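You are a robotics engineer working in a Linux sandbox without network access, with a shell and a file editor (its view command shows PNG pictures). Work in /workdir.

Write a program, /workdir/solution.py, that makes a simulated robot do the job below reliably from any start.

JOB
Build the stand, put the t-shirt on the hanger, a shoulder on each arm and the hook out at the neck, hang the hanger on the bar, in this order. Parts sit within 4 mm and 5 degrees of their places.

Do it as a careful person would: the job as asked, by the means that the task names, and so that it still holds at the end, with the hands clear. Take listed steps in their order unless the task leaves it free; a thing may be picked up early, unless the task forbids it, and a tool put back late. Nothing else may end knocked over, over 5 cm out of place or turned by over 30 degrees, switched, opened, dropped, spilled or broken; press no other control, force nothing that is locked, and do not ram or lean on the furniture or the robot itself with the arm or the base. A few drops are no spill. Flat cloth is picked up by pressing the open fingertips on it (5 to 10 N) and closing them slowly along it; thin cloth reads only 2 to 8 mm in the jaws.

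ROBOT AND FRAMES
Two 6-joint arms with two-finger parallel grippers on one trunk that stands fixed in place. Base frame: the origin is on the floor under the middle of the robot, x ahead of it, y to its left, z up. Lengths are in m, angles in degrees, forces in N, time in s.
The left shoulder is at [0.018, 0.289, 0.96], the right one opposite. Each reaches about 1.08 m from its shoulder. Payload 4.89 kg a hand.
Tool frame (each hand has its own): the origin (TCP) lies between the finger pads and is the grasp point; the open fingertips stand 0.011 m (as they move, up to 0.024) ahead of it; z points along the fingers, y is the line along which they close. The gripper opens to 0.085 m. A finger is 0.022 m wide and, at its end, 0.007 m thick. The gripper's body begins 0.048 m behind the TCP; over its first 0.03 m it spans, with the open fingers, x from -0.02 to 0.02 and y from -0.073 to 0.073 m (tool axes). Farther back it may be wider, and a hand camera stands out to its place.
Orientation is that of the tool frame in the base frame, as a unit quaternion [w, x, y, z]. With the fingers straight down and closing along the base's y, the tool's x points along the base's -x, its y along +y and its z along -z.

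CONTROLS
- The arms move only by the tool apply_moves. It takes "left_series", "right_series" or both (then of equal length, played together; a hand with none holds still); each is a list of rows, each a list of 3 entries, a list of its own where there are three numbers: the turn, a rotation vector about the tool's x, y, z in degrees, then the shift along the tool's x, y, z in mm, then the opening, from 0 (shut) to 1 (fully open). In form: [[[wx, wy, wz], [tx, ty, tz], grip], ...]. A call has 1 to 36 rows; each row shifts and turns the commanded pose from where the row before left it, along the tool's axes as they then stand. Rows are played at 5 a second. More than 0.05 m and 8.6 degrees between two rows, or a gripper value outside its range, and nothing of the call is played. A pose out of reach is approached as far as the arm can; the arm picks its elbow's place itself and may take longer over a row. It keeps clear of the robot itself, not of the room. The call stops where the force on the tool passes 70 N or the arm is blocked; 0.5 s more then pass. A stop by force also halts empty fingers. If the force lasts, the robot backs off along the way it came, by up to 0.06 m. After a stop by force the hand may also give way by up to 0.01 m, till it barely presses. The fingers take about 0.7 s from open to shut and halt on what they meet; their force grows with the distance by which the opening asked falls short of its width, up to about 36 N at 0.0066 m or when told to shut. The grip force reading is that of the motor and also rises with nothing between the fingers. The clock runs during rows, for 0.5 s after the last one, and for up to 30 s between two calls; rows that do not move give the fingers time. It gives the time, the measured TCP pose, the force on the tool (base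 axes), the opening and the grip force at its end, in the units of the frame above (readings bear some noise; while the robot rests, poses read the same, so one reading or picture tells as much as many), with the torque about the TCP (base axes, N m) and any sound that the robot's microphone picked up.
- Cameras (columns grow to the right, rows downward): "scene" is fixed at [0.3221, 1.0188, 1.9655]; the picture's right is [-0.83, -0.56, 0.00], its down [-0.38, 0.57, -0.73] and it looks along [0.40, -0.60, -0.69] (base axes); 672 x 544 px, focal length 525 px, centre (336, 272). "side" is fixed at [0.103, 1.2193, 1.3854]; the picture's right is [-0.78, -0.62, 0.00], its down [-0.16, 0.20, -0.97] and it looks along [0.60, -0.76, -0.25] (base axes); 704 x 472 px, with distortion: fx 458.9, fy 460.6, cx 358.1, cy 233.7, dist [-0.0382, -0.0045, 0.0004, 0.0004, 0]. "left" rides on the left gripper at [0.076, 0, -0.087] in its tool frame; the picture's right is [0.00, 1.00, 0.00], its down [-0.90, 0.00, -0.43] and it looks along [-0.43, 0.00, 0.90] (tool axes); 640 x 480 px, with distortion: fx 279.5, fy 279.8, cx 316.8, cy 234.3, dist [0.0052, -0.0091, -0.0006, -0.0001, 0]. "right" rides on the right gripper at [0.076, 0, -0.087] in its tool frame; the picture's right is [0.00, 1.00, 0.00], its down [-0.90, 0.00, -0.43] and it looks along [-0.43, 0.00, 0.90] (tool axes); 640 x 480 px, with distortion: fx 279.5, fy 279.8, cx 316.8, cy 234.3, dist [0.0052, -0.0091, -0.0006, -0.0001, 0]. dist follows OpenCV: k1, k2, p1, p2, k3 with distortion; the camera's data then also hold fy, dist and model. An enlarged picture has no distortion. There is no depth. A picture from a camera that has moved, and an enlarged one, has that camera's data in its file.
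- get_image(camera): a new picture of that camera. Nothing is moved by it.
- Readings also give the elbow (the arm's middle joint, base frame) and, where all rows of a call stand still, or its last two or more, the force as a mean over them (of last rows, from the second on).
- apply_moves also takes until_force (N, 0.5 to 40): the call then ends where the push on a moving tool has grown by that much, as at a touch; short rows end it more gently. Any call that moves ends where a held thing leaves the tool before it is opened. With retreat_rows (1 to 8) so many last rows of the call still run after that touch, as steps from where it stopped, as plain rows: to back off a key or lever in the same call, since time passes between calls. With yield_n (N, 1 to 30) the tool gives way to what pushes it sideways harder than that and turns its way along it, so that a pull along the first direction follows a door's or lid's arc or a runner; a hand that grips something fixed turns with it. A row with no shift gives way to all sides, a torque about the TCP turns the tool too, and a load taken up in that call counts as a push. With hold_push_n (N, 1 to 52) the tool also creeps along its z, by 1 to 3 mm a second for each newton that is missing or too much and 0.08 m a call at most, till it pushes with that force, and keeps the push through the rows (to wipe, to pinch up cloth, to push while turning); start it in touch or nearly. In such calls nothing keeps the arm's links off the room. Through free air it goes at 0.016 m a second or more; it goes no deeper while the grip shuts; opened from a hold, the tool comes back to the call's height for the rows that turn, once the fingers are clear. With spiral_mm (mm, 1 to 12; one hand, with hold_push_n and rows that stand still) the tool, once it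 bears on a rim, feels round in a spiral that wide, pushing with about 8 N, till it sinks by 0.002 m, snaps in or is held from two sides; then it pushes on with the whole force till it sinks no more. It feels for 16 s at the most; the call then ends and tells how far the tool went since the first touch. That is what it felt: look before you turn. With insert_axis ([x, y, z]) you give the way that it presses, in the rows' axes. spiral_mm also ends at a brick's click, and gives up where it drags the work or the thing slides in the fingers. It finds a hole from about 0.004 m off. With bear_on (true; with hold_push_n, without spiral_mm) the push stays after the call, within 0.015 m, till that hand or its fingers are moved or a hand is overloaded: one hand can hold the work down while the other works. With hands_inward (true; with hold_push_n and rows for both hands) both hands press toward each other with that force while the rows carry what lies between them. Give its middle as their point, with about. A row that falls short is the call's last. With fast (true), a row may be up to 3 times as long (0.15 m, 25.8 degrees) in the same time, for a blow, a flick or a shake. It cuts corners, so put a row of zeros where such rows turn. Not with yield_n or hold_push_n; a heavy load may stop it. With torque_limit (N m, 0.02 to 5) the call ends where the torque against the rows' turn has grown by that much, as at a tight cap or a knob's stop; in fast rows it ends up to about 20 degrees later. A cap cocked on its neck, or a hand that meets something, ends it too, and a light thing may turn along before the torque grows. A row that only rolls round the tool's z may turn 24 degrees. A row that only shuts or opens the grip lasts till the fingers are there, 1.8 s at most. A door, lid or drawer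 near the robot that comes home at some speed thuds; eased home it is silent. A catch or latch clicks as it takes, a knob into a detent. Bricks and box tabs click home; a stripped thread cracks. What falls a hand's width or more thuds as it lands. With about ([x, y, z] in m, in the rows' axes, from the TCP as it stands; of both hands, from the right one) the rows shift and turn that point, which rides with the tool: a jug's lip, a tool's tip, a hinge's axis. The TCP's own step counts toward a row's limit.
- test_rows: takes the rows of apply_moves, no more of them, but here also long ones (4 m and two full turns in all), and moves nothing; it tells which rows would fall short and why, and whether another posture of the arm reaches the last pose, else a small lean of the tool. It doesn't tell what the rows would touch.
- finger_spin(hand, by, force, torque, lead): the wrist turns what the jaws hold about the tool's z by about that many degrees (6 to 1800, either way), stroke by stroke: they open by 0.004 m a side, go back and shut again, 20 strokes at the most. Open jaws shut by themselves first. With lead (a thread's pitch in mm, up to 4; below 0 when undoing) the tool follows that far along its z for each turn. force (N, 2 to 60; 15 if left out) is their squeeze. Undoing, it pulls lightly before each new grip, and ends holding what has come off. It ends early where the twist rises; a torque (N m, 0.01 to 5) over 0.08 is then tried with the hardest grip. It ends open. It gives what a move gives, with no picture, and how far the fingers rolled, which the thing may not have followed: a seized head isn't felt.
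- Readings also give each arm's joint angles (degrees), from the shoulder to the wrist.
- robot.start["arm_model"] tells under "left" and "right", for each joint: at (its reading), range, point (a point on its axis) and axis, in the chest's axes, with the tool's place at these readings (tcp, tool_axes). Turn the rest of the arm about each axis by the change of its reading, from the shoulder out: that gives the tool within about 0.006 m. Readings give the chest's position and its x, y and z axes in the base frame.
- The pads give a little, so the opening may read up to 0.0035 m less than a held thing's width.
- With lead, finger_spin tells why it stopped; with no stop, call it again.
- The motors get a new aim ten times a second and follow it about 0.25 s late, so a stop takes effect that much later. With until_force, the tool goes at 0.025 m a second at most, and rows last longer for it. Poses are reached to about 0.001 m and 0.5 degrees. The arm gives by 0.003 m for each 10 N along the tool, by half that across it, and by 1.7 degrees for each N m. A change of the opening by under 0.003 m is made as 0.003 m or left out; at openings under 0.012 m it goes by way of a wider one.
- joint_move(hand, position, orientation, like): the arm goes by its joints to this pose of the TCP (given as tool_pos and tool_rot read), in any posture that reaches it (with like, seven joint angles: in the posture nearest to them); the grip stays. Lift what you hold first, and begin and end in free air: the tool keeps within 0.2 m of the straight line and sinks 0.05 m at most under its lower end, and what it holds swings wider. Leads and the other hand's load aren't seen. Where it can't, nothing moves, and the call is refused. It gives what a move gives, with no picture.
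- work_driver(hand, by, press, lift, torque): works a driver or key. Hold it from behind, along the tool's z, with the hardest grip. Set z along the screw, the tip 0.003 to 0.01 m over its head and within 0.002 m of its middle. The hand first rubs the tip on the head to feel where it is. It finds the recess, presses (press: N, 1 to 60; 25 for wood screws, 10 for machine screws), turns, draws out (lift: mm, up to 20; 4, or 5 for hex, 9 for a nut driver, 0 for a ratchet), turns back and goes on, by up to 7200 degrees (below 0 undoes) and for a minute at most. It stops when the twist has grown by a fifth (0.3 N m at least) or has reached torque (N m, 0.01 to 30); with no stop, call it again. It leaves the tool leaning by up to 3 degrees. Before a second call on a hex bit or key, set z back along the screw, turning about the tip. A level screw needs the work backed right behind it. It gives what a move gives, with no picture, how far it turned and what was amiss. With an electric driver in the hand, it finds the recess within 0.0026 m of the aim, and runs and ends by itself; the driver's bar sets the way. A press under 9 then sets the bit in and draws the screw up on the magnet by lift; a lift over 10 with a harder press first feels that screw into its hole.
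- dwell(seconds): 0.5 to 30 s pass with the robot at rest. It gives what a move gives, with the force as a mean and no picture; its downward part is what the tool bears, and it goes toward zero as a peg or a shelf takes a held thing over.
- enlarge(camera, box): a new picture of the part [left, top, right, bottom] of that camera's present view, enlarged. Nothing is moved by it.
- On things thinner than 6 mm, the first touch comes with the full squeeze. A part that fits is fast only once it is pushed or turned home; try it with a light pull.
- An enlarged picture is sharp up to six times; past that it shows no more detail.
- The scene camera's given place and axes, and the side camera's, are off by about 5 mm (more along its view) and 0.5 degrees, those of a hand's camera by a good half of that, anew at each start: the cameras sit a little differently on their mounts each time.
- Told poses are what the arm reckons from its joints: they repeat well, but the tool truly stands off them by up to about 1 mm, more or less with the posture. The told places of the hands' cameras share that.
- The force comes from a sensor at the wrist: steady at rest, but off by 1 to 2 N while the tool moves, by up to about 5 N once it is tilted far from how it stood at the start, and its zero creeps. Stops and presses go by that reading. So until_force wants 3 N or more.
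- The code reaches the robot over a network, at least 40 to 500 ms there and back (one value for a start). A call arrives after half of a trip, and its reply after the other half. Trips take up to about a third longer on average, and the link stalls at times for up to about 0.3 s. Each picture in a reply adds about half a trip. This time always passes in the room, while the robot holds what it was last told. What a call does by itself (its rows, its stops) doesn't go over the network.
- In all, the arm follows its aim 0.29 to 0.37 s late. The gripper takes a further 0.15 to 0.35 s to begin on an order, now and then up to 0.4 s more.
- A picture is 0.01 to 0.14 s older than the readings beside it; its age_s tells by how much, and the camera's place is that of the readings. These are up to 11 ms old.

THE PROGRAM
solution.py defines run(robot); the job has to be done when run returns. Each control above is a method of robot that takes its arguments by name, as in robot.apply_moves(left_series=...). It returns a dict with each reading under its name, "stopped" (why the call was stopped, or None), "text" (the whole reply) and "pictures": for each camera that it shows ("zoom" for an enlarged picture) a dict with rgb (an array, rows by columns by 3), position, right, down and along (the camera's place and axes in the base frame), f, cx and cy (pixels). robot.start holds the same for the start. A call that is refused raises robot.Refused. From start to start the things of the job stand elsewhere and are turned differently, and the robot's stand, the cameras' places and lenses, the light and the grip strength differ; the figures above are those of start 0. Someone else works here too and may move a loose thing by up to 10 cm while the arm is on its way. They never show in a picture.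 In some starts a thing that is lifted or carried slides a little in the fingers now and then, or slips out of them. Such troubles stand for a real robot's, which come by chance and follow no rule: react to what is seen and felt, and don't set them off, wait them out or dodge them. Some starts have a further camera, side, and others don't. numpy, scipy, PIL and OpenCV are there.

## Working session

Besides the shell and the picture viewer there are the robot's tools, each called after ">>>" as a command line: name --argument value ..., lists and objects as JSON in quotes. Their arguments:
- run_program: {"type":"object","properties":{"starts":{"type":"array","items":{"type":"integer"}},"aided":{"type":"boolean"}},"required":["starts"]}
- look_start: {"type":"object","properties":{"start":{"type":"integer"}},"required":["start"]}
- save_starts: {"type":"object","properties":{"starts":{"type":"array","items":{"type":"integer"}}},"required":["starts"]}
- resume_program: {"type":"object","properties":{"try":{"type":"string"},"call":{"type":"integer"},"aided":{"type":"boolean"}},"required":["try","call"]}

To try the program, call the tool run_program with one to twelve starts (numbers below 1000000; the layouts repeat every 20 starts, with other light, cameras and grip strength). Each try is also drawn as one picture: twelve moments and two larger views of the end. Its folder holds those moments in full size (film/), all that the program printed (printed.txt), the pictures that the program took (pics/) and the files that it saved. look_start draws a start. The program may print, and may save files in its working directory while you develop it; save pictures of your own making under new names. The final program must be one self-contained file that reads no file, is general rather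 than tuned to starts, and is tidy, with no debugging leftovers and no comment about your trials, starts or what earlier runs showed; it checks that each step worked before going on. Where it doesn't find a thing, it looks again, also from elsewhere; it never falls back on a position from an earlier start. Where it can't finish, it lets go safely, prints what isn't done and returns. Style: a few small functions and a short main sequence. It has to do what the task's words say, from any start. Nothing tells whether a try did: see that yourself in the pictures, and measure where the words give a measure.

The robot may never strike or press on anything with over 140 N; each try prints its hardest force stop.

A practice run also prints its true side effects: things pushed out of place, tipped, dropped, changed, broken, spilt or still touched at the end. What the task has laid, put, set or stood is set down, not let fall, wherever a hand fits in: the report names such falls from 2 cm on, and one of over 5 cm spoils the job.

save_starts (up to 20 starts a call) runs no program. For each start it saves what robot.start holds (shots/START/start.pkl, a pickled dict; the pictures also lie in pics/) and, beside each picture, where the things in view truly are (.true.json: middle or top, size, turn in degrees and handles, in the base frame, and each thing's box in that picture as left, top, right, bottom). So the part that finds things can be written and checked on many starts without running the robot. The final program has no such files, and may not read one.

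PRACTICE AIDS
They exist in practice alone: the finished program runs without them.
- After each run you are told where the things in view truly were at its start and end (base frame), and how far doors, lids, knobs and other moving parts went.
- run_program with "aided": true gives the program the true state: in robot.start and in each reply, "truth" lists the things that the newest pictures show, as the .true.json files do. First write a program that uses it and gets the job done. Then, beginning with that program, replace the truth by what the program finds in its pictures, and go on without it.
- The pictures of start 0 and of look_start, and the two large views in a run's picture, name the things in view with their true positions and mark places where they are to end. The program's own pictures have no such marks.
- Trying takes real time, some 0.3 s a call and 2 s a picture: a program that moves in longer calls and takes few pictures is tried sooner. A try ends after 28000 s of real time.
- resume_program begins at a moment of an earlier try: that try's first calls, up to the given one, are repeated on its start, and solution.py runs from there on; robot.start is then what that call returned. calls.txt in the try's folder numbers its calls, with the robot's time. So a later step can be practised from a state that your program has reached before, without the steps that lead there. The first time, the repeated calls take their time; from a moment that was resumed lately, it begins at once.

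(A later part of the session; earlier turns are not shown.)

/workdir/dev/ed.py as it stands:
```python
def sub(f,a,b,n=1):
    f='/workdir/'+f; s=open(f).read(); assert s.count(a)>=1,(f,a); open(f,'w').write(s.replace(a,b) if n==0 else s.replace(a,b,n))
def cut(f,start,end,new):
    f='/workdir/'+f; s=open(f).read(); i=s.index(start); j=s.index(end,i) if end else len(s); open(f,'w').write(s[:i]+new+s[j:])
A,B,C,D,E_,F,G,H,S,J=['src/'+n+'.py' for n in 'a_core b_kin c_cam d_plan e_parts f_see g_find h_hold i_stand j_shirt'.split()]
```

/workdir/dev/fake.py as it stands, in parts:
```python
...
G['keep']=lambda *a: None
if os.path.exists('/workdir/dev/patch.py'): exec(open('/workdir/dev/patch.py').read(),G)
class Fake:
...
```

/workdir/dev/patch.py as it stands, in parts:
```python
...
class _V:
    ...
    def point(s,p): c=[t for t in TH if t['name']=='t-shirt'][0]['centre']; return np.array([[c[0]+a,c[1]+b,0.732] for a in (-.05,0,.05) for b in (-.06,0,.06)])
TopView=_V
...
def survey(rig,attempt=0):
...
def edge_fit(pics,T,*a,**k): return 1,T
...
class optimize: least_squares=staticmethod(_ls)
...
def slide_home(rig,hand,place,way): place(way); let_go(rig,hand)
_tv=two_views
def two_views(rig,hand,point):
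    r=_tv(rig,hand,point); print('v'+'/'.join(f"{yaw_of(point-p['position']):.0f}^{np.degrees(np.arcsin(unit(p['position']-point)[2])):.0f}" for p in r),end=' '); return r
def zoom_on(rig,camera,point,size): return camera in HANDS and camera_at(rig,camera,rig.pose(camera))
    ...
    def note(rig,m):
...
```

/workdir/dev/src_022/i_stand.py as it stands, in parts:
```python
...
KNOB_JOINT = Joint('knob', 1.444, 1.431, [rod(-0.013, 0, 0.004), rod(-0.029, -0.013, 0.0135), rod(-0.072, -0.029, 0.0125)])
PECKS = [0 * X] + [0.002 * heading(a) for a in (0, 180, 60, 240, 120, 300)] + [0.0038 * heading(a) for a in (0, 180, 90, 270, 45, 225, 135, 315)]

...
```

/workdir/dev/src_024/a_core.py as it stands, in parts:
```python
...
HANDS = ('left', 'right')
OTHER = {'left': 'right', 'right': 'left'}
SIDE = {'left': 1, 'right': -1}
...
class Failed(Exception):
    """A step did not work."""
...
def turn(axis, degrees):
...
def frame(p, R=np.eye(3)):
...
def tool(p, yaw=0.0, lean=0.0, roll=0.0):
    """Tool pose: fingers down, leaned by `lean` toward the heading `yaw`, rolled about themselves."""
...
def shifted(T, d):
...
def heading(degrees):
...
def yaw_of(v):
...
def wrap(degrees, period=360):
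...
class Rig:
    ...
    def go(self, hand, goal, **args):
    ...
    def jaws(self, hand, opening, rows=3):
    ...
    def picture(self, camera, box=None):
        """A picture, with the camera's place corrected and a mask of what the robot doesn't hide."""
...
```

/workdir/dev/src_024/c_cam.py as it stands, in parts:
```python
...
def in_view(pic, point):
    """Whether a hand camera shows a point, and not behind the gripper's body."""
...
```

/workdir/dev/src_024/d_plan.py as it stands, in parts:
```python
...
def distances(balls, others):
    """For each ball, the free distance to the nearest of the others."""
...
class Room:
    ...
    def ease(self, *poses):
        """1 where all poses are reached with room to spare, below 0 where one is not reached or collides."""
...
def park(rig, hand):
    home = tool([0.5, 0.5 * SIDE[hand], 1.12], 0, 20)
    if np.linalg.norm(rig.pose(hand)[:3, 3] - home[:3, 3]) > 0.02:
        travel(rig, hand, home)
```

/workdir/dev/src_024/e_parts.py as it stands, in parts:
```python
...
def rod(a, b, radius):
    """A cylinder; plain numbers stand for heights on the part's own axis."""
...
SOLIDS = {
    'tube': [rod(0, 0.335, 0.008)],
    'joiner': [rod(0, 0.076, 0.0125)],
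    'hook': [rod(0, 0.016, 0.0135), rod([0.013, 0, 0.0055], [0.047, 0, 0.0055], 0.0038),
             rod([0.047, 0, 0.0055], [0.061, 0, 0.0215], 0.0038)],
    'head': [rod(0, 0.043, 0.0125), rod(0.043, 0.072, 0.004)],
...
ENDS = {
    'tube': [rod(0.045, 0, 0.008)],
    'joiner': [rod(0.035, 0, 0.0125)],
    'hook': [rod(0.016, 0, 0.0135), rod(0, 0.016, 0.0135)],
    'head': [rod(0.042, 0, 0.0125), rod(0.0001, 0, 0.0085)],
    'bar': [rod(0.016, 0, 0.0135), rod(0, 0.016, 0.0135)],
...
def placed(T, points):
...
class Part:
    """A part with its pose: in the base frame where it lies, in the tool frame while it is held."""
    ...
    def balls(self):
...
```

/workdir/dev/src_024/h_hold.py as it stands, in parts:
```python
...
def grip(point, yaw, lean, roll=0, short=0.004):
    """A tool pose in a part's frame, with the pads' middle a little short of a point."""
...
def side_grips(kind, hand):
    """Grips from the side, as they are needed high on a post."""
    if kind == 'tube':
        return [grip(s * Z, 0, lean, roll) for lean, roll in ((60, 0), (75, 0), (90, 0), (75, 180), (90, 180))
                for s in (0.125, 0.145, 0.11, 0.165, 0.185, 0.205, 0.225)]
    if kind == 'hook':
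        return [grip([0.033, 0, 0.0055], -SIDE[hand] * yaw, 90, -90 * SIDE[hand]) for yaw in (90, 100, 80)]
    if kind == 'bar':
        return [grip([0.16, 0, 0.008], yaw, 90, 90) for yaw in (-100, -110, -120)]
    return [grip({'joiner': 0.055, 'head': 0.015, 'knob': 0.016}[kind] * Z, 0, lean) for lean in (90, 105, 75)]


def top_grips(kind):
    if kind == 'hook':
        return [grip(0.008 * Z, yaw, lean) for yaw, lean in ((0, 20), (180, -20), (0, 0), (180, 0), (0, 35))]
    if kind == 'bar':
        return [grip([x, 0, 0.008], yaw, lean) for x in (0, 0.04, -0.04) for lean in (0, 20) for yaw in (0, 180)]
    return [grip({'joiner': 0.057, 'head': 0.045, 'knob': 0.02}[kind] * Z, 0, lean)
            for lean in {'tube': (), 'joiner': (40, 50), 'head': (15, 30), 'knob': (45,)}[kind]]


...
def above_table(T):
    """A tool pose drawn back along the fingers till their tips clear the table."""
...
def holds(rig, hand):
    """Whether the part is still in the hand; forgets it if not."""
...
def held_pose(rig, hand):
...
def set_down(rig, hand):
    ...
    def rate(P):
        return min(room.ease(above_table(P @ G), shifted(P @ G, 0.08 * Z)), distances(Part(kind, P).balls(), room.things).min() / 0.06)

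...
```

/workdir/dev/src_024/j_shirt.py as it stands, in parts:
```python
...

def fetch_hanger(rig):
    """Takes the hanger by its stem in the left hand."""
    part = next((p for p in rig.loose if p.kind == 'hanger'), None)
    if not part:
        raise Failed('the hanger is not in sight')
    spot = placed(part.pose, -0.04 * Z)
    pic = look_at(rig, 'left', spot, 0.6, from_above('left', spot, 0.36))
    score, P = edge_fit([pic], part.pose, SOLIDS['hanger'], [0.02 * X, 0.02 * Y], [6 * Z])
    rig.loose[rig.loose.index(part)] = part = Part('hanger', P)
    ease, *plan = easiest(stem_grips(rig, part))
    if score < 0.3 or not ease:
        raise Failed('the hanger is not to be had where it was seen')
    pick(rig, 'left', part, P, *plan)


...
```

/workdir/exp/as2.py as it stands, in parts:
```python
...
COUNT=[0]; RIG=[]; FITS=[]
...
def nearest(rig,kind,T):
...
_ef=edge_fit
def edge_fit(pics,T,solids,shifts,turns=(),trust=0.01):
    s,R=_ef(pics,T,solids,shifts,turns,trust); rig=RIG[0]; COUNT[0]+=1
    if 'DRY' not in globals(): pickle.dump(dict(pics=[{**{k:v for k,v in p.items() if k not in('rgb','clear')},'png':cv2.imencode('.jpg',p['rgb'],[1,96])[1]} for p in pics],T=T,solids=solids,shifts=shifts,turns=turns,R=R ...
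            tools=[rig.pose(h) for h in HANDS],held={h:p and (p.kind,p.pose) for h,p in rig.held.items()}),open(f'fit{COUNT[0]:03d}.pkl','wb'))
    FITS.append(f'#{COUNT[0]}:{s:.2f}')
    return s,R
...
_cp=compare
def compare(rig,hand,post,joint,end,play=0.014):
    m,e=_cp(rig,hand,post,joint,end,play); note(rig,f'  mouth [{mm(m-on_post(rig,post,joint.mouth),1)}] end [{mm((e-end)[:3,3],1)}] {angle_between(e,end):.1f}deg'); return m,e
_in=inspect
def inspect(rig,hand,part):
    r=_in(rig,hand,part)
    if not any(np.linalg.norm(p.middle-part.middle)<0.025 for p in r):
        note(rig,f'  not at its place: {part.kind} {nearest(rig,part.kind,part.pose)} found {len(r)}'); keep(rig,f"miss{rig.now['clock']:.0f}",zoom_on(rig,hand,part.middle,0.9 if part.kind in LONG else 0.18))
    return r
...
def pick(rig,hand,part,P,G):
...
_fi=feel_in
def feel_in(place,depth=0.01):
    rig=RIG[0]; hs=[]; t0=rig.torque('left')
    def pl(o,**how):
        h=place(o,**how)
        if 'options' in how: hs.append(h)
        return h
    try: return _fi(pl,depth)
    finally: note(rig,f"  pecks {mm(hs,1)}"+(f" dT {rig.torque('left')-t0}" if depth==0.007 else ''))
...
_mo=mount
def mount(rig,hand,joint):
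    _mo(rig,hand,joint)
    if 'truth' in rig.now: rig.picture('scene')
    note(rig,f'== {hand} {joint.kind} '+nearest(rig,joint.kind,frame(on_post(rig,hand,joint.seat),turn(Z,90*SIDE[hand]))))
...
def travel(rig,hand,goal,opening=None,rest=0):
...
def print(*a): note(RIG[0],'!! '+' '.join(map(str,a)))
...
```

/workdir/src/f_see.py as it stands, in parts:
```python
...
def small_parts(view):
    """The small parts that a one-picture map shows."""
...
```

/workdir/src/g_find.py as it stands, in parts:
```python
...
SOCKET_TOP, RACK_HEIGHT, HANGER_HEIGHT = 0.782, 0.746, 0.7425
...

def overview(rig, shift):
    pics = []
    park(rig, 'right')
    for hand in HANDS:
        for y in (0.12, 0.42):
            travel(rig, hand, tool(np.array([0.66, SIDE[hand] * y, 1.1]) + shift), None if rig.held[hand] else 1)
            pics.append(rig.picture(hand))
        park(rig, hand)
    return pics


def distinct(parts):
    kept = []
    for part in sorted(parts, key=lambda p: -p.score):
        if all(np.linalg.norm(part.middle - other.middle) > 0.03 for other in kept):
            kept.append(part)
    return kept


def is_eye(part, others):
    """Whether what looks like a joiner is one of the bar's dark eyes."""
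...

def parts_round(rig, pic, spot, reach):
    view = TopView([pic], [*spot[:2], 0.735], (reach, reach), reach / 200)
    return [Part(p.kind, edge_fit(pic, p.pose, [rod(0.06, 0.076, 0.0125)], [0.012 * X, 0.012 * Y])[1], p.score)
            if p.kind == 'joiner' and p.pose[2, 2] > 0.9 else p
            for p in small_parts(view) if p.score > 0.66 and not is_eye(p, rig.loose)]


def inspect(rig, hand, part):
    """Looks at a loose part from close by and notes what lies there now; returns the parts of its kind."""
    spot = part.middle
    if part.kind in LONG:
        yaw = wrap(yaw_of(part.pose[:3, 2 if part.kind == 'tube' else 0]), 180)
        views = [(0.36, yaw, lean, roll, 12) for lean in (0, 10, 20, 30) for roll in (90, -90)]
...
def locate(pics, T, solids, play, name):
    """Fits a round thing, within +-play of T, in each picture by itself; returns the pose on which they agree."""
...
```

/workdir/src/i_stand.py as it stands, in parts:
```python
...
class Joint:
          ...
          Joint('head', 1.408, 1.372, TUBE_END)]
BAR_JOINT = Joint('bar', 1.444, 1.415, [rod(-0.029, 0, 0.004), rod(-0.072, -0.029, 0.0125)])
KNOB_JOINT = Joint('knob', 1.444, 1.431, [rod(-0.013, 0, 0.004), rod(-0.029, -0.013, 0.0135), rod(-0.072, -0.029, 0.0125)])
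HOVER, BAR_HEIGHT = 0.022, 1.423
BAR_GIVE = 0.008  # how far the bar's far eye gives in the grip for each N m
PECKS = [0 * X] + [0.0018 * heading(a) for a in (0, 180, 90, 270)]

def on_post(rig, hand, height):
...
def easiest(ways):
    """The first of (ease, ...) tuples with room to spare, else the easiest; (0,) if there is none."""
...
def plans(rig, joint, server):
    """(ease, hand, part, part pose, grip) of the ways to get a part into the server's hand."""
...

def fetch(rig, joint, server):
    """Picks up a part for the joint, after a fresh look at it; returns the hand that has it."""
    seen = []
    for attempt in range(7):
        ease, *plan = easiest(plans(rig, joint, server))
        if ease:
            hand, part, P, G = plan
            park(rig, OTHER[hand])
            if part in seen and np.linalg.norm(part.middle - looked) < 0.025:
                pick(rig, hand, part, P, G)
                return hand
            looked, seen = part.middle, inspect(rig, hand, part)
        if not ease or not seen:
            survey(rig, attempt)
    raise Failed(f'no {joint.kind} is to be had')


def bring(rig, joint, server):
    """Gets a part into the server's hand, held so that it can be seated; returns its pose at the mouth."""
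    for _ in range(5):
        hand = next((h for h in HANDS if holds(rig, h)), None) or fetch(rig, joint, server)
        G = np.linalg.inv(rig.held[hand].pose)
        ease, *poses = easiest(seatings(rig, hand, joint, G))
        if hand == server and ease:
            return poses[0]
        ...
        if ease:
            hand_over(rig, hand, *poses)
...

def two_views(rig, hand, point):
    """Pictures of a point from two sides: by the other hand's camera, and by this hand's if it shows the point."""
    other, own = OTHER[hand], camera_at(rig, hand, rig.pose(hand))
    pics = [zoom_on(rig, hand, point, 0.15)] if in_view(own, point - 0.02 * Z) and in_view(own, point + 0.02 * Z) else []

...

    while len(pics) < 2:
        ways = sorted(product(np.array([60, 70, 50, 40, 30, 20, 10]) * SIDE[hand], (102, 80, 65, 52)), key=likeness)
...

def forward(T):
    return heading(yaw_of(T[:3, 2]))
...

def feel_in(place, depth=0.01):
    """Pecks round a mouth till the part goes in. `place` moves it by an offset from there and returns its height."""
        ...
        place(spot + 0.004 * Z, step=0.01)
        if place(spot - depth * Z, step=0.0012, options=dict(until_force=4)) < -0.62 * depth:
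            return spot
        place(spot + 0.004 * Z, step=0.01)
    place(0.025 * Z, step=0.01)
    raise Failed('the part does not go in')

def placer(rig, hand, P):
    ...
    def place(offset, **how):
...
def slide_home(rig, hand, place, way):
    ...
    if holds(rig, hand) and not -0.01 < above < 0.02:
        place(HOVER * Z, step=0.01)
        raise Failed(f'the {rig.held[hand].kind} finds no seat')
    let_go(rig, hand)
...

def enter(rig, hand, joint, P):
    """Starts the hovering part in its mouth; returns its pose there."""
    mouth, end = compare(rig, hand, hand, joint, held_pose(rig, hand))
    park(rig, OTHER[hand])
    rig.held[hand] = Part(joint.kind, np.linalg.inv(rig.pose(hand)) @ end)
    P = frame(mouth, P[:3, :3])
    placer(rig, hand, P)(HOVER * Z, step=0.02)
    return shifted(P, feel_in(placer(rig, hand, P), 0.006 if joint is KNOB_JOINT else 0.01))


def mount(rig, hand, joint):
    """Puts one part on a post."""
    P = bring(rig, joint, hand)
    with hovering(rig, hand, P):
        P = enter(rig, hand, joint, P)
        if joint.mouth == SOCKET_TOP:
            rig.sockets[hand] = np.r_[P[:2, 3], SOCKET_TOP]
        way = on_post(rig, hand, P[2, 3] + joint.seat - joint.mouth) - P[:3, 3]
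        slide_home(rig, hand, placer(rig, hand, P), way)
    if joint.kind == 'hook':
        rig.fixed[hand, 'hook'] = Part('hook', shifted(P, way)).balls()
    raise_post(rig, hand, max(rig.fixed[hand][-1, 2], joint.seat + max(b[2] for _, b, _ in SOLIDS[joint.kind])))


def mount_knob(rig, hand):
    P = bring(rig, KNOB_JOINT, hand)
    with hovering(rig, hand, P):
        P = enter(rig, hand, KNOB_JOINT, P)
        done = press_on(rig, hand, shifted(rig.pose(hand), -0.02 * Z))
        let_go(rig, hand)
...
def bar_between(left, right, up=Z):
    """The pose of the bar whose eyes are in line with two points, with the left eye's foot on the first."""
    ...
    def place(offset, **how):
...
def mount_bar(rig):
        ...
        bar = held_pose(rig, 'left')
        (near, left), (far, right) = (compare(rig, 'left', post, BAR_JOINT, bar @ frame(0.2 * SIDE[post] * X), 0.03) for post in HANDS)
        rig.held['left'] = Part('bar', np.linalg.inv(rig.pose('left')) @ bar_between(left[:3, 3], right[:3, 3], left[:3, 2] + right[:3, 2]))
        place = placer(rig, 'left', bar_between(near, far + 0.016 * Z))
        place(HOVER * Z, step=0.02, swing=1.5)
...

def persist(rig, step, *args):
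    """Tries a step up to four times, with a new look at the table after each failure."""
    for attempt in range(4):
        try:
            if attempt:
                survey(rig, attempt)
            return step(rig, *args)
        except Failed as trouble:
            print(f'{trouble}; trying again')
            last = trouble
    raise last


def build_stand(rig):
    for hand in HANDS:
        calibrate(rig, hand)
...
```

```bash
cd /workdir && cat > /tmp/e.py <<'E'
exec(open('/workdir/dev/ed.py').read())
sub(E_,"""[rod(0, 0.016, 0.0135), rod([0.013, 0, 0.0055], [0.047, 0, 0.0055], 0.0038),
             rod([0.047, 0, 0.0055], [0.061, 0, 0.0215], 0.0038)]""","""[rod(0, 0.014, 0.0135), rod([0.013, 0, 0.004], [0.047, 0, 0.004], 0.0038),
             rod([0.047, 0, 0.004], [0.06, 0, 0.02], 0.0038)]""")
sub(E_,"'hook': [rod(0.016, 0, 0.0135), rod(0, 0.016, 0.0135)]","'hook': [rod(0.014, 0, 0.0135), rod(0, 0.014, 0.0135)]")
sub(H,"grip([0.033, 0, 0.0055]","grip([0.033, 0, 0.004]")
sub(H,"""        return [grip(0.008 * Z, yaw, lean) for yaw, lean in ((0, 20), (180, -20), (0, 0), (180, 0), (0, 35))]""",
"""        return [grip([x, 0, 0.008], yaw, lean) for x in (0, 0.032) for yaw, lean in ((0, 20), (180, -20), (0, 0), (180, 0), (0, 35))]""")
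sub(H,"""        return min(room.ease(above_table(P @ G), shifted(P @ G, 0.08 * Z)), distances(Part(kind, P).balls(), room.things).min() / 0.06)""",
"""        balls = Part(kind, P).balls()
        free = min(distances(balls, room.things).min() / 0.06, (balls[:, 0].min() - ahead + 0.3) / 0.02)
        return min(free, room.ease(above_table(P @ G), shifted(P @ G, 0.08 * Z))) if free > 0 else 0""")
cut(G,'def parts_round','def inspect','''def parts_round(rig, pic, spot, reach):
    found = []
    for part in small_parts(TopView([pic], [*spot[:2], 0.735], (reach, reach), reach / 200)):
        if part.kind == 'joiner' and part.pose[2, 2] > 0.9:
            score, pose = edge_fit(pic, part.pose, [rod(0.06, 0.076, 0.0125)], [0.012 * X, 0.012 * Y])
            part = Part('joiner', pose, score - 0.06)
        if part.score > 0.66 and not is_eye(part, rig.loose):
            found.append(part)
    return found


''')
cut(G,'def overview','def distinct','''def overview(rig, shift):
    pics = []
    park(rig, 'right')
    for hand in HANDS:
        for y in (0.12, 0.42) * (not rig.held[hand]):
            travel(rig, hand, tool(np.array([0.66, SIDE[hand] * y, 1.1]) + shift), 1)
            pics.append(rig.picture(hand))
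        park(rig, hand)
    return pics


''')
sub(D,"""    home = tool([0.5, 0.5 * SIDE[hand], 1.12], 0, 20)
""","""    home = tool([0.5, 0.5 * SIDE[hand], 1.12], 0, 20)
    if rig.held[hand] and rig.held[hand].kind == 'bar':
        home = frame([0.62, 0.45 * SIDE[hand], 1.3], rig.pose(hand)[:3, :3])
""")
cut(S,'def fetch','def bring','''def fetch(rig, joint, server):
    """Picks up a part for the joint, after a fresh look at it; returns the hand that has it."""
    seen, last = [], []
    for attempt in range(9):
        ease, *plan = easiest(plans(rig, joint, server))
        unseen = [part for part in rig.loose if part.kind == joint.kind and part not in seen]
        if not ease and not unseen:
            survey(rig, attempt)
            continue
        hand, part = plan[:2] if ease else (HANDS[int(unseen[0].middle[1] < 0)], unseen[0])
        park(rig, OTHER[hand])
        if ease and part in last and np.linalg.norm(part.middle - looked) < 0.025:
            pick(rig, *plan)
            return hand
        looked, last = part.middle, inspect(rig, hand, part)
        seen += last
    raise Failed(f'no {joint.kind} is to be had')


''')
sub(S,"HOVER, BAR_HEIGHT = 0.022, 1.423","HOVER, BAR_HEIGHT = 0.035, 1.423")
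sub(S,"PECKS = [0 * X] + [0.0018 * heading(a) for a in (0, 180, 90, 270)]","PECKS = [0 * X] + [0.002 * heading(a) for a in (0, 180, 60, 240, 120, 300)]")
sub(S,"[rod(-0.029, 0, 0.004), rod(-0.072, -0.029, 0.0125)])\nKNOB","[rod(-0.029, 0, 0.004), rod(-0.05, -0.029, 0.0125)])\nKNOB")
sub(S,"rod(-0.029, -0.013, 0.0135), rod(-0.072, -0.029, 0.0125)])","rod(-0.029, -0.013, 0.0135), rod(-0.013, -0.029, 0.0135)])")
sub(S,'''def two_views(rig, hand, point):
    """Pictures of a point from two sides: by the other hand's camera, and by this hand's if it shows the point."""''',
'''def views_of(rig, hand, point, count):
    """Pictures of a point from different sides: by this hand's camera if it shows the point, and by the other hand's."""''')
sub(S,"in_view(own, point - 0.02 * Z) and in_view(own, point + 0.02 * Z)","in_view(own, point - 0.025 * Z) and in_view(own, point + 0.025 * Z)")
sub(S,"while len(pics) < 2:","while len(pics) < count:")
cut(S,'def compare','def forward','''def compare(rig, hand, post, joint, end, views=2):
    """The poses of a post's mouth and of the held part's end above it. Both come from the same pictures, whose errors cancel."""
    mouth, lean = on_post(rig, post, joint.mouth), 0.015 + 0.045 * (joint.mouth - SOCKET_TOP)
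    pics = views_of(rig, hand, (mouth + end[:3, 3]) / 2, views)
    return (locate(pics, frame(mouth), joint.shape, [lean, lean, 0.004], f'top of the {post} post')[:3, 3],
            locate(pics, end, ENDS[joint.kind], [0.03 if joint is BAR_JOINT else 0.014, 0.014, 0.012], joint.kind))


''')
sub(S,"def feel_in(place, depth=0.01):","def feel_in(place, depth=0.01, force=4):")
sub(S,"step=0.0012, options=dict(until_force=4)) < -0.62","step=0.0012, options=dict(until_force=force)) < -0.62")
sub(S,"place(0.025 * Z, step=0.01)\n    raise","place(HOVER * Z, step=0.01)\n    raise")
cut(S,'def enter','def mount(','''def enter(rig, hand, joint, P):
    """Lines the hovering part up with its mouth and starts it there; returns its pose at the mouth."""
    for _ in range(3):
        mouth, end = compare(rig, hand, hand, joint, held_pose(rig, hand))
        rig.held[hand] = Part(joint.kind, np.linalg.inv(rig.pose(hand)) @ end)
        P = frame(mouth, P[:3, :3])
        placer(rig, hand, P)(HOVER * Z, step=0.02)
        if np.linalg.norm((mouth - end[:3, 3])[:2]) < 0.007:
            park(rig, OTHER[hand])
            return shifted(P, feel_in(placer(rig, hand, P), 0.006 if joint is KNOB_JOINT else 0.01, 9 if joint.mouth == SOCKET_TOP else 4))
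    raise Failed(f'the {joint.kind} does not line up')


def aim_hook(rig, hand, P):
    """Looks at the hook between the open jaws and turns it on the post till it points as P does."""
    for _ in range(3):
        rig.jaws(hand, 0.6, 2)
        pic = zoom_on(rig, hand, placed(P, 0.025 * X), 0.12)
        score, seen = edge_fit(pic, P @ frame(0 * X, turn(Y, 5)), SOLIDS['hook'] + ENDS['hook'][:1], 0.004 * np.eye(3), [15 * Z])
        off = wrap(yaw_of(P[:3, 0]) - yaw_of(seen[:3, 0]))
        if score < 0.45 or abs(off) < 2:
            break
        rig.jaws(hand, 0, 1)
        rig.go(hand, frame(seen[:3, 3], turn(Z, off)) @ frame(-seen[:3, 3]) @ rig.pose(hand), swing=2)
    rig.jaws(hand, 0.4, 2)


''')
sub(S,"""        slide_home(rig, hand, placer(rig, hand, P), way)
    if joint.kind == 'hook':
        rig.fixed[hand, 'hook'] = Part('hook', shifted(P, way)).balls()
""","""        slide_home(rig, hand, placer(rig, hand, P), way)
        if joint.kind == 'hook':
            aim_hook(rig, hand, shifted(P, way))
            rig.fixed[hand, 'hook'] = Part('hook', shifted(P, way)).balls()
""")
sub(S,"""        P = enter(rig, hand, KNOB_JOINT, P)
        done =""","""        upright = (P - enter(rig, hand, KNOB_JOINT, P))[:3, 3] * [1, 1, 0]
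        if np.linalg.norm(upright) > 0.004:
            rig.go(hand, shifted(rig.pose(hand), upright), step=0.003, options=dict(until_force=5))
        done =""")
cut(S,"        (near, left), (far, right) =","        place = placer(rig, 'left', bar_between","""        near, left = compare(rig, 'left', 'left', BAR_JOINT, bar @ frame(0.2 * X), 1)
        far, right = compare(rig, 'left', 'right', BAR_JOINT, bar @ frame(-0.2 * X))
        bar = bar_between(left[:3, 3], right[:3, 3], bar[:3, 2] + right[:3, 2])
        far += placed(bar, -0.2 * X) - right[:3, 3]
        rig.held['left'] = Part('bar', np.linalg.inv(rig.pose('left')) @ bar)
""")
cut(S,'def persist','def build_stand','''def persist(rig, step, *args):
    """Tries a step up to five times; after a failure it looks over the table anew, unless the part is still in hand."""
    for attempt in range(5):
        try:
            in_hand = [hand for hand in HANDS if holds(rig, hand)]
            if attempt and (not in_hand or attempt == 2):
                survey(rig, attempt)
            return step(rig, *args)
        except Failed as trouble:
            print(f'{trouble}; trying again')
            last = trouble
    raise last


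''')
sub('exp/as2.py',"def edge_fit(pics,T,solids,shifts,turns=(),trust=0.01):\n    s,R=_ef(pics,T,solids,shifts,turns,trust);","def edge_fit(pic,T,solids,shifts,turns=(),trust=0.01):\n    pics=[pic]; s,R=_ef(pic,T,solids,shifts,turns,trust);")
sub('exp/as2.py',"play=0.014):\n    m,e=_cp(rig,hand,post,joint,end,play)","views=2):\n    m,e=_cp(rig,hand,post,joint,end,views)")
sub('exp/as2.py',"def feel_in(place,depth=0.01):","def feel_in(place,depth=0.01,force=4):")
sub('exp/as2.py',"_fi(pl,depth)","_fi(pl,depth,force)")
sub('exp/as2.py',"FITS.append(f'#{COUNT[0]}:{s:.2f}')","""FITS.append((f'#{COUNT[0]}:' if not FITS else '')+f'{s*100:.0f}')
    if len(solids)==4 and len(turns): note(rig,f"  hook yaw {yaw_of(R[:3,0]):.1f} want {yaw_of(T[:3,0]):.1f} {nearest(rig,'hook',R)}")""")
sub('dev/patch.py',"_tv=two_views\ndef two_views(rig,hand,point):\n    r=_tv(rig,hand,point)","_tv=views_of\ndef views_of(rig,hand,point,count):\n    r=_tv(rig,hand,point,count)")
E
python3 /tmp/e.py && cat exp/as0.py && ./build.sh exp/as0.py && python3 dev/fake.py 0 6 19; cat src/j_shirt.py; cat exp/sh14.py
```

```text
def run(robot):
    build_stand(Rig(robot))
0 ok 656.5 calls 263 cpu 4 tuL167/60 v60^10/20^10 tuR127/60 v-60^10/-10^10 joL60/40 v-9^39/60^-12 joR60/40 v22^39/-60^-12 tuR127/60 tuL187/60 v60^-12/40^38 tuR127/60 v-60^-12/-40^38 hoR27/20 hoL4/90 v20^12/70^-12 hoL27/20 hoR4/90 v-30^12/-70^-12 heR49/15 heL15/90 v-9^-26/60^-12 heL49/15 heR15/90 v22^-26/-60^-12 baR12/0 baL8/90 v-39^15 v60^-12/40^38 knL16/90 v-9^-23/60^-12 knR16/90 v22^-23/-60^-12 
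6 ok 672.6 calls 270 cpu 5 tuR127/60 tuL187/60 v60^10/10^10 tuR127/60 v-60^10/-20^10 joL60/40 v-18^39/60^-12 joR60/40 v10^39/-60^-12 tuR127/60 tuL187/60 v60^-12/40^38 tuR127/60 v-60^-12/-40^38 hoR25/0 hoL4/90 v30^12/70^-12 hoL27/20 hoR4/90 v-20^12/-70^-12 heR49/15 heL15/90 v-18^-26/60^-12 heL49/15 heR15/90 v10^-26/-60^-12 baR12/0 baL8/90 v-29^15 v60^-12/20^25 knL16/90 v-18^-23/60^-12 knR16/90 v10^-23/-60^-12 
19 ok 679.7 calls 269 cpu 6 tuR111/75 tuL167/60 v60^10/10^10 tuR146/75r v-60^10/-10^38 joL60/40 v-18^39/60^-12 joR60/40 v10^39/-60^-12 tuR126/75 tuL187/60 v60^-12/40^38 tuR126/75 v-60^-12/-40^38 hoR25/0 hoL4/90 v24^12/70^-12 hoL27/20 hoR4/90 v-26^12/-70^-12 heR49/15 heL15/90 v-18^-26/60^-12 heL49/15 heR15/90 v10^-26/-60^-12 baR12/0 baL8/90 v-35^15 v60^-12/20^25 knL16/90 v-18^-23/60^-12 knR20/75 v10^-7/-60^-12 


# ---------------------------------------------------------------- taking the shirt by its collar

SLEEVE_UP = tool([0.58, 0.15, 1.39], 20, 15, 22)
NECK_SIDE = -50  # the heading of the neck from the held sleeve at which the right hand reaches into it
COLLAR_PLACE = np.array([0.47, -0.04, 1.24])
PLANE = 45  # the heading of the hanger's plane while the shirt goes on
FINGERTIP = 0.024
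PAR = dict(entry=112, pinch_lean=75, aside=0.007, deep=0.026, deeper=0.03, over=0.005, skew=45, tilt=-30, flat=-165, radius=0.234)


def has_cloth(rig, hand):
    return 0.0007 < rig.gap(hand) < 0.012


def sleeve_in(pics, near):
    """The end of the cloth that sticks out farthest from its heap, and the heading in which it does."""
    view = TopView(pics, [*near[:2], 0.733], (0.32, 0.32), 0.002)
    cloth = ndimage.binary_fill_holes(ndimage.binary_closing(view.share['purple'] > 0.9, iterations=2))
    core = ndimage.distance_transform_edt(cloth) * view.pixel > 0.045
    if not core.any():
        raise Failed('the shirt is not in sight')
    cloth = ndimage.binary_propagation(core, mask=ndimage.binary_opening(cloth, iterations=2))
    heap, reach = view.point(np.argwhere(cloth)[:, ::-1]), ndimage.distance_transform_edt(~core)[cloth] * view.pixel
    out = heap - heap.mean(0)
    end = out[np.linalg.norm(heap - heap[reach.argmax()], axis=1) < 0.04]
    direction = unit(end.mean(0))
    return heap.mean(0) + direction * np.max(end @ direction), yaw_of(direction)


def neck_view(near, yaw):
    return sighting(near, 0.24, NECK_SIDE + yaw, 75, 0, 12)


def neck_place():
    return SLEEVE_UP[:3, 3] + 0.064 * heading(NECK_SIDE) - 0.316 * Z


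def lift_by_sleeve(rig):
    if not len(rig.fixed['shirt']):
        raise Failed('the shirt is not in sight')
    middle = rig.fixed['shirt'][:, :3].mean(0)
    spots = [middle + y * Y for y in (-0.06, 0.1)]
    tip, yaw = sleeve_in([look_at(rig, 'left', spot, 0.9, from_above('left', spot, 0.38)) for spot in spots], middle)
    T = tool([*tip[:2], TABLE + FINGERTIP], yaw)
    travel(rig, 'right', neck_view(neck_place(), 90), 1)
    travel(rig, 'left', shifted(T, 0.1 * Z), 0.6)
    rig.go('left', T)
    rig.jaws('left', 0, 1)
    if not has_cloth(rig, 'left'):
        let_go(rig, 'left', 0.15 * Z)
        raise Failed('the left hand missed the sleeve')
    rig.fixed['shirt'] = NOTHING
    rig.go('left', [shifted(T, 0.256 * Z), tool(SLEEVE_UP[:3, 3] + 0.22 * Y, 70, 8), SLEEVE_UP], step=0.048, swing=8.5, rest=8)


def back_lip(pic, near):
    """Lines of sight along the right edge of the neck's dark opening."""
    down, right = np.mgrid[-130:130, -110:110][..., None] / 1000
    pixels = project(pic, near + right * unit(np.cross(near - pic['position'], Z)) - down * Z)
    r, g, b = np.moveaxis(cv2.GaussianBlur(sample(pic['rgb'].astype(np.float32), pixels), (0, 0), 1), -1, 0)
    cloth = ndimage.binary_fill_holes((r > 1.4 * g) & (b > 0.88 * g - 3)) & (ndimage.minimum_filter(sample(pic['clear'], pixels), 7) > 0.99)
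    outer = cloth & (np.cumsum(ndimage.binary_opening(cloth, iterations=2)[:, ::-1], 1)[:, ::-1] < 45)
    if outer.sum() > 3000:
        dark = outer & (r < np.sqrt(np.percentile(r[outer], 3) * np.median(r[cloth])))
        labels, count = ndimage.label(ndimage.binary_opening(dark))
        if count:
            hole = labels == 1 + np.bincount(labels.ravel())[1:].argmax()
            rows = np.flatnonzero(hole.any(1))
            columns = hole.shape[1] - 1 - hole[rows, ::-1].argmax(1)
            end = np.argmax(columns + 0.7 * rows) + 1
            if end > 60:
                return rays(pic, pixels[rows[:end], columns[:end]])
    raise Failed('the neck is not in sight')


def neck_in(pics, near):
    """The middle and the lower end of the collar's back edge."""
    first, second = (back_lip(pic, near) for pic in pics)
    normals = np.cross(first[:, None], second)
    misses = np.abs(normals @ (pics[0]['position'] - pics[1]['position'])) / np.linalg.norm(normals, axis=-1)
    lip = np.array([crossing(pics, [pics[0]['position'] + ray, pics[1]['position'] + second[miss.argmin()]])
                    for ray, miss in zip(first, misses) if miss.min() < 0.001])
    if len(lip) < 55:
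        raise Failed('the two views of the neck disagree')
    end = crossing([pics[0], {'position': lip[-40:-30].mean(0)}], [pics[0]['position'] + first[-1], lip[-10:].mean(0)])
    return lip[np.argsort(np.abs(np.linalg.norm(lip - end, axis=1) - 0.052))[:10]].mean(0), end


def find_neck(rig):
    pics = []
    for yaw in (90, 113):
        rig.go('right', neck_view(neck_place(), yaw), rest=1)
        pics.append(rig.picture('right'))
    return neck_in(pics, neck_place())


def pinch_collar(rig, middle, end):
    """Puts one finger into the neck, slides it to the opening's lower end and shuts the jaws on the collar's back."""
    def finger_at(point, offset, opening):
        T = tool(point, NECK_SIDE + PAR['entry'], PAR['pinch_lean'], -25)
        return T @ frame(np.array(offset) - [0, opening * SPAN / 2 + 0.0035, FINGERTIP])

    rig.go('right', finger_at(middle, [0, PAR['aside'], -0.03], 0.27), rest=1, grips={'right': 0.27})
    moment(rig, 'b')
    rig.go('right', [finger_at(middle, [0, PAR['aside'], PAR['deep']], 0.27), finger_at(end, [PAR['over'], 0.006, PAR['deeper']], 0.27)], step=0.014)
    moment(rig, 'c')
    rig.jaws('right', 0, 1)
    moment(rig, 'd')
    if not has_cloth(rig, 'right'):
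        let_go(rig, 'right', -0.1 * rig.pose('right')[:3, 2])
        raise Failed('the right hand missed the collar')


def collar_hand(lean, roll=0, skew=0):
    """The right hand's pose with the tip of the finger that is in the neck at the collar's place."""
    return tool(COLLAR_PLACE, PLANE + skew, lean, roll) @ frame([0, -0.003, -FINGERTIP])


def hang_by_collar(rig):
    low = tool(COLLAR_PLACE + 0.26 * heading(PLANE + 7) - 0.08 * Z, -20, 15)
    rig.move(step=0.048, swing=8.5, left=[tool([0.66, 0.24, 1.3], 0, 15, 15), low], right=[tool([0.54, 0.02, 1.15], 55, 45, 10), collar_hand(15, 45)])
    rig.jaws('left', 0.6, 1)
    rig.move(step=0.048, left=tool([0.68, 0.36, 1.2], -10, 10), right=collar_hand(PAR['tilt'], 90, PAR['skew']))
    rig.fixed['shirt'] = np.array([[*(COLLAR_PLACE - z * Z), 0.04 + 0.2 * z] for z in np.arange(0.03, 0.5, 0.04)])


# ---------------------------------------------------------------- putting the shirt on the hanger

def stem_grips(rig, part):
    room = Room(rig, 'left', gap=0.03, without=[part])
    for lean in range(8, 41, 3):
        along = turn(X, -lean) @ -Y
        G = aim(0.001 * Z - 0.006 * along, along, -Z)
        yield 1.5 * room.ease(part.pose @ G, shifted(part.pose @ G, 0.09 * Z)), G


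def fetch_hanger(rig):
    """Takes the hanger by its stem in the left hand."""
    part = next((p for p in rig.loose if p.kind == 'hanger'), None)
    if not part:
        raise Failed('the hanger is not in sight')
    spot = placed(part.pose, -0.04 * Z)
    pic = look_at(rig, 'left', spot, 0.6, from_above('left', spot, 0.36))
    score, P = edge_fit([pic], part.pose, SOLIDS['hanger'], [0.02 * X, 0.02 * Y], [6 * Z])
    rig.loose[rig.loose.index(part)] = part = Part('hanger', P)
    ease, *plan = easiest(stem_grips(rig, part))
    if score < 0.3 or not ease:
        raise Failed('the hanger is not to be had where it was seen')
    pick(rig, 'left', part, P, *plan)


def measure_hanger(rig, cameras, play):
    """Finds how the hanger sits in the left hand."""
    P = held_pose(rig, 'left')
    x, y, z = P[:3, :3].T
    pics = [rig.picture(camera) for camera in cameras]
    if len(pics) == 1:
        score, P = edge_fit(pics, P, SOLIDS['hanger'], [0.002 * x, 0.005 * z], [play * y])
    else:
        score, P = edge_fit(pics, P, SOLIDS['hanger'], [0.002 * y, 0.002 * z], [2 * x, play * y, 2 * z])
    if score > 0.08:
        rig.held['left'] = Part('hanger', np.linalg.inv(rig.pose('left')) @ P)


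def hanger_hand(rig, x, z, slope):
    """The left hand's pose that has the hanger's point (x, z) at the collar's place and its x axis raised by `slope`."""
    return frame(COLLAR_PLACE, turn(Z, PLANE) @ turn(Y, -slope)) @ frame([-x, 0, -z]) @ np.linalg.inv(rig.held['left'].pose)


def lead(rig, way, **how):
    """Leads the pinched collar along the hanger; a stage is (x, z, the hanger's slope, the right hand's pose)."""
    stop = rig.move(left=[hanger_hand(rig, *stage[:3]) for stage in way], right=[stage[3] for stage in way], **how)
    if stop or not has_cloth(rig, 'right') or not holds(rig, 'left'):
        raise Failed(f'the collar does not follow: {stop}')


def before_nose(angle, distance):
    x, z = np.array([0.166, -0.104]) + distance * heading(-angle)[:2]
    return x, z, PAR['flat'], collar_hand(PAR['tilt'], 90, PAR['skew'])


def round_stem(angle, slope, radius):
    """The stage with the shut fingers nearly along a circle round the hanger's stem."""
    x, z = (FINGERTIP * heading(angle - 80) - radius * heading(angle))[:2]
    return x, z, slope, collar_hand(10 + slope + angle)


def thread_way():
    tilted = collar_hand(PAR['tilt'], 90, PAR['skew'])
    return [[before_nose(30, 0.039), before_nose(60, 0.034), before_nose(90, 0.032)],
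            [(0.11, -0.139, PAR['flat'], tilted), (0.05, -0.139, -145, collar_hand(-10, 30))],
            [(0, -0.139, -120, collar_hand(10)), (-0.03, -0.139, -95, collar_hand(28)), (-0.07, -0.14, -75, collar_hand(38)), (-0.115, -0.158, -70, collar_hand(22)),
             round_stem(49, -52, PAR['radius'])]]


def thread(rig):
    """Pushes the hanger's first arm down through the neck, till the collar is taut round the hanger."""
    measure_hanger(rig, ['left'], 12)
    travel(rig, 'left', hanger_hand(rig, *before_nose(20, 0.13)[:3]))
    lead(rig, [before_nose(25, 0.06)], step=0.03)
    measure_hanger(rig, HANDS, 2)
    moment(rig, 'e')
    slack_force = rig.force('right')
    for name, way, step in zip('fgh', thread_way(), (0.01, 0.02, 0.025)):
        lead(rig, way, step=step)
        moment(rig, name)
    if np.linalg.norm(rig.force('right') - slack_force) < 8:
        raise Failed('the hanger did not go into the neck')


def stretch_to(rig, stage):
    """Goes to a stage against the collar's pull, to which both arms give."""
    for _ in range(5):
        short = (stage[3] - rig.pose('right') - hanger_hand(rig, *stage[:3]) + rig.pose('left'))[:3, 3]
        if np.linalg.norm(short) < 0.0015:
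            break
        lead(rig, [(*stage[:3], shifted(stage[3], 0.6 * short * min(1, 0.012 / np.linalg.norm(short))))], step=0.015)


def over_second_arm(rig):
    """Stretches the collar round the end of the hanger's second arm and draws it up to the hook."""
    radius = PAR['radius']
    stretch_to(rig, round_stem(49, -52, radius))
    moment(rig, 'i')
    lead(rig, [round_stem(angle, -28 - angle / 2, radius) for angle in (45, 41, 37, 33, 29)], step=0.02)
    stretch_to(rig, round_stem(29, -42.5, radius))
    moment(rig, 'j')
    lead(rig, [round_stem(angle, -28 - angle / 2, radius) for angle in (25, 21, 17, 13, 9, 5)], step=0.02)
    moment(rig, 'k')
    lead(rig, [(-0.2, -0.025, -32, collar_hand(-15)), (-0.14, -0.015, -35, collar_hand(-12)), (-0.07, -0.012, -35, collar_hand(-5))], step=0.02)
    moment(rig, 'l')
    lead(rig, [(-0.07, -0.015, 0, collar_hand(30))], step=0.02)
    let_go(rig, 'right', -0.06 * rig.pose('right')[:3, 2])
def shirt(rig): return (truth(rig,'t-shirt') or [None])[0]
def tell(rig,m):
    s=shirt(rig); h=truth(rig,'hanger'); extra=''
    if h and rig.held['left']:
        H=held_pose(rig,'left'); up=np.degrees(np.arccos(H[2,2])); extra=f" hanger [{mm((h[0]['centre']-placed(H,MID['hanger']))@H[:3,:3])}] tilt {h[0]['tilt']}/{up:.0f} yaw {h[0]['yaw']}"
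        if s: extra+=f" neckH [{mm((s['neck']-H[:3,3])@H[:3,:3])}]"
    T=rig.pose('right')
    note(rig,f"{m} gaps {rig.gap('left')} {rig.gap('right')} F {rig.force('right')} neckR [{s and mm((s['neck']-T[:3,3])@T[:3,:3])}]{extra}")
def moment(rig,name):
    keep(rig,name+'_right',rig.picture('right'))
    if name in 'deghjlz':
        keep(rig,name+'_scene',zoom_on(rig,'scene',rig.pose('right')[:3,3]-0.08*Z,0.7))
    tell(rig,name)
_si=sleeve_in
def sleeve_in(pics,near):
    rig=RIG[0]; p=np.array(shirt(rig)['corners'][0])
    for k,q in enumerate(pics): keep(rig,f'heap{k}',q)
    try: tip,yaw=_si(pics,near)
    except Exception as e: note(rig,f'sleeve {e!r}'); return p,135
    note(rig,f'sleeve err [{mm(tip-p)}] yaw {yaw:.0f}')
    return (tip,yaw) if np.linalg.norm(tip-p)<0.02 else (p,135)
_ni=neck_in
def neck_in(pics,near):
    rig=RIG[0]; N=np.array(shirt(rig)['neck']) if 'DRY' not in globals() else near; R=tool(N,62,75,-25)[:3,:3]
    for k,q in enumerate(pics): keep(rig,f"neck{rig.now['clock']:.0f}_{k}",q)
    note(rig,f"neck az {yaw_of(N-SLEEVE_UP[:3,3]):.0f} off [{mm(N-near)}]")
    try:
        m,e=_ni(pics,near); note(rig,f'neck err [{mm((m-N)@R)}] end [{mm((e-N)@R)}]')
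        if np.linalg.norm(m-N)<0.022: return m,e
    except Exception as x: note(rig,f'neck {x!r}')
    return N,N+R@[0.045,0.003,0.022]
def virtual_stand(rig):
    for h in HANDS: raise_post(rig,h,1.462); rig.fixed[h,'hook']=chain(on_post(rig,h,1.12),on_post(rig,h,1.12)+0.06*SIDE[h]*Y,0.012)
    rig.fixed['bar'] = chain(*(on_post(rig, h, BAR_HEIGHT) for h in HANDS), 0.02)
VARIANTS={1:{},10:dict(pinch_lean=90,skew=20,radius=0.232),11:dict(pinch_lean=90,entry=102,over=0.015,skew=60),16:dict(deeper=0.04,tilt=-40,radius=0.237),
 5:dict(pinch_lean=82,over=0.0,skew=20,deeper=0.035),12:dict(entry=122,over=0.012,tilt=-20,flat=-155),13:dict(pinch_lean=90,over=-0.005,deeper=0.025,radius=0.231),2:dict(pinch_lean=90,entry=102,deep=0.02,deeper=0.035,skew=70,tilt=-35)}
def shirt_test(rig,n):
    PAR.update(VARIANTS.get(n,{})); note(rig,str(PAR))
    for h in HANDS: calibrate(rig,h)
    survey(rig); virtual_stand(rig)
    t=(truth(rig,'hanger') or [t for t in rig.robot.start['truth'] if t['name']=='hanger'])[0]
    H=frame(np.r_[t['centre'][:2],HANGER_HEIGHT]+0.024*heading(t['yaw']+90),turn(Z,t['yaw']+180)@turn(X,90))
    seen=[p for p in rig.loose if p.kind=='hanger']
    if not seen or np.linalg.norm((seen[0].pose-H)[:3,3])>0.015 or angle_between(seen[0].pose,H)>5:
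        note(rig,f"hanger seen {[(p.score,(p.pose-H)[:3,3],angle_between(p.pose,H)) for p in seen]}"); rig.loose=[p for p in rig.loose if p.kind!='hanger']+[Part('hanger',H)]
    lift_by_sleeve(rig); tell(rig,'up')
    for attempt in range(2):
        try: pinch_collar(rig,*find_neck(rig)); break
        except Failed as e:
            if attempt: raise
            print(e)
    hang_by_collar(rig); keep(rig,'mouth_right',rig.picture('right')); tell(rig,'hung')
    fetch_hanger(rig)
    try: thread(rig)
    except Failed as e:
        print(e)
        if 'did not go' not in str(e): raise
        way=sum(thread_way(),[])[::-1]; lead(rig,way[1:]+[before_nose(20,0.13)]); PAR.update(skew=20 if PAR['skew']>40 else 60,tilt=-40)
        os.makedirs('first',exist_ok=True)
        for f in glob.glob('[e-h]_*'): os.rename(f,'1'+f)
        thread(rig)
    over_second_arm(rig); tell(rig,'let go')
    S=np.array([0.58,0.12,1.33]); H=frame(S,turn(Z,35))
    rig.move(right=[tool([0.42,-0.25,1.33],45,40),tool([0.6,-0.4,1.25],70,60)],left=[rig.pose('left'),H@np.linalg.inv(rig.held['left'].pose)],step=0.048)
    rig.go('right',sighting(S-0.15*Z,0.45,100,80,0,15),step=0.048); keep(rig,'z_right',rig.picture('right'))
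    for c in ('scene','side'):
        if c in rig.robot.start['pictures']: keep(rig,'z_'+c,zoom_on(rig,c,S-0.2*Z,0.9))
    tell(rig,'z'); note(rig,f"hem {[mm((c-S)@H[:3,:3]) for c in np.array(shirt(rig)['own_corners'])]}")
import os,glob
def run(robot):
    rig=Rig(robot); n=layout(rig)
    if n in (0,4,6,19) and 'DRY' not in globals(): return assembly_test(rig)
    try: shirt_test(rig,n)
    except Failed as e: print('GAVE UP',e)
```

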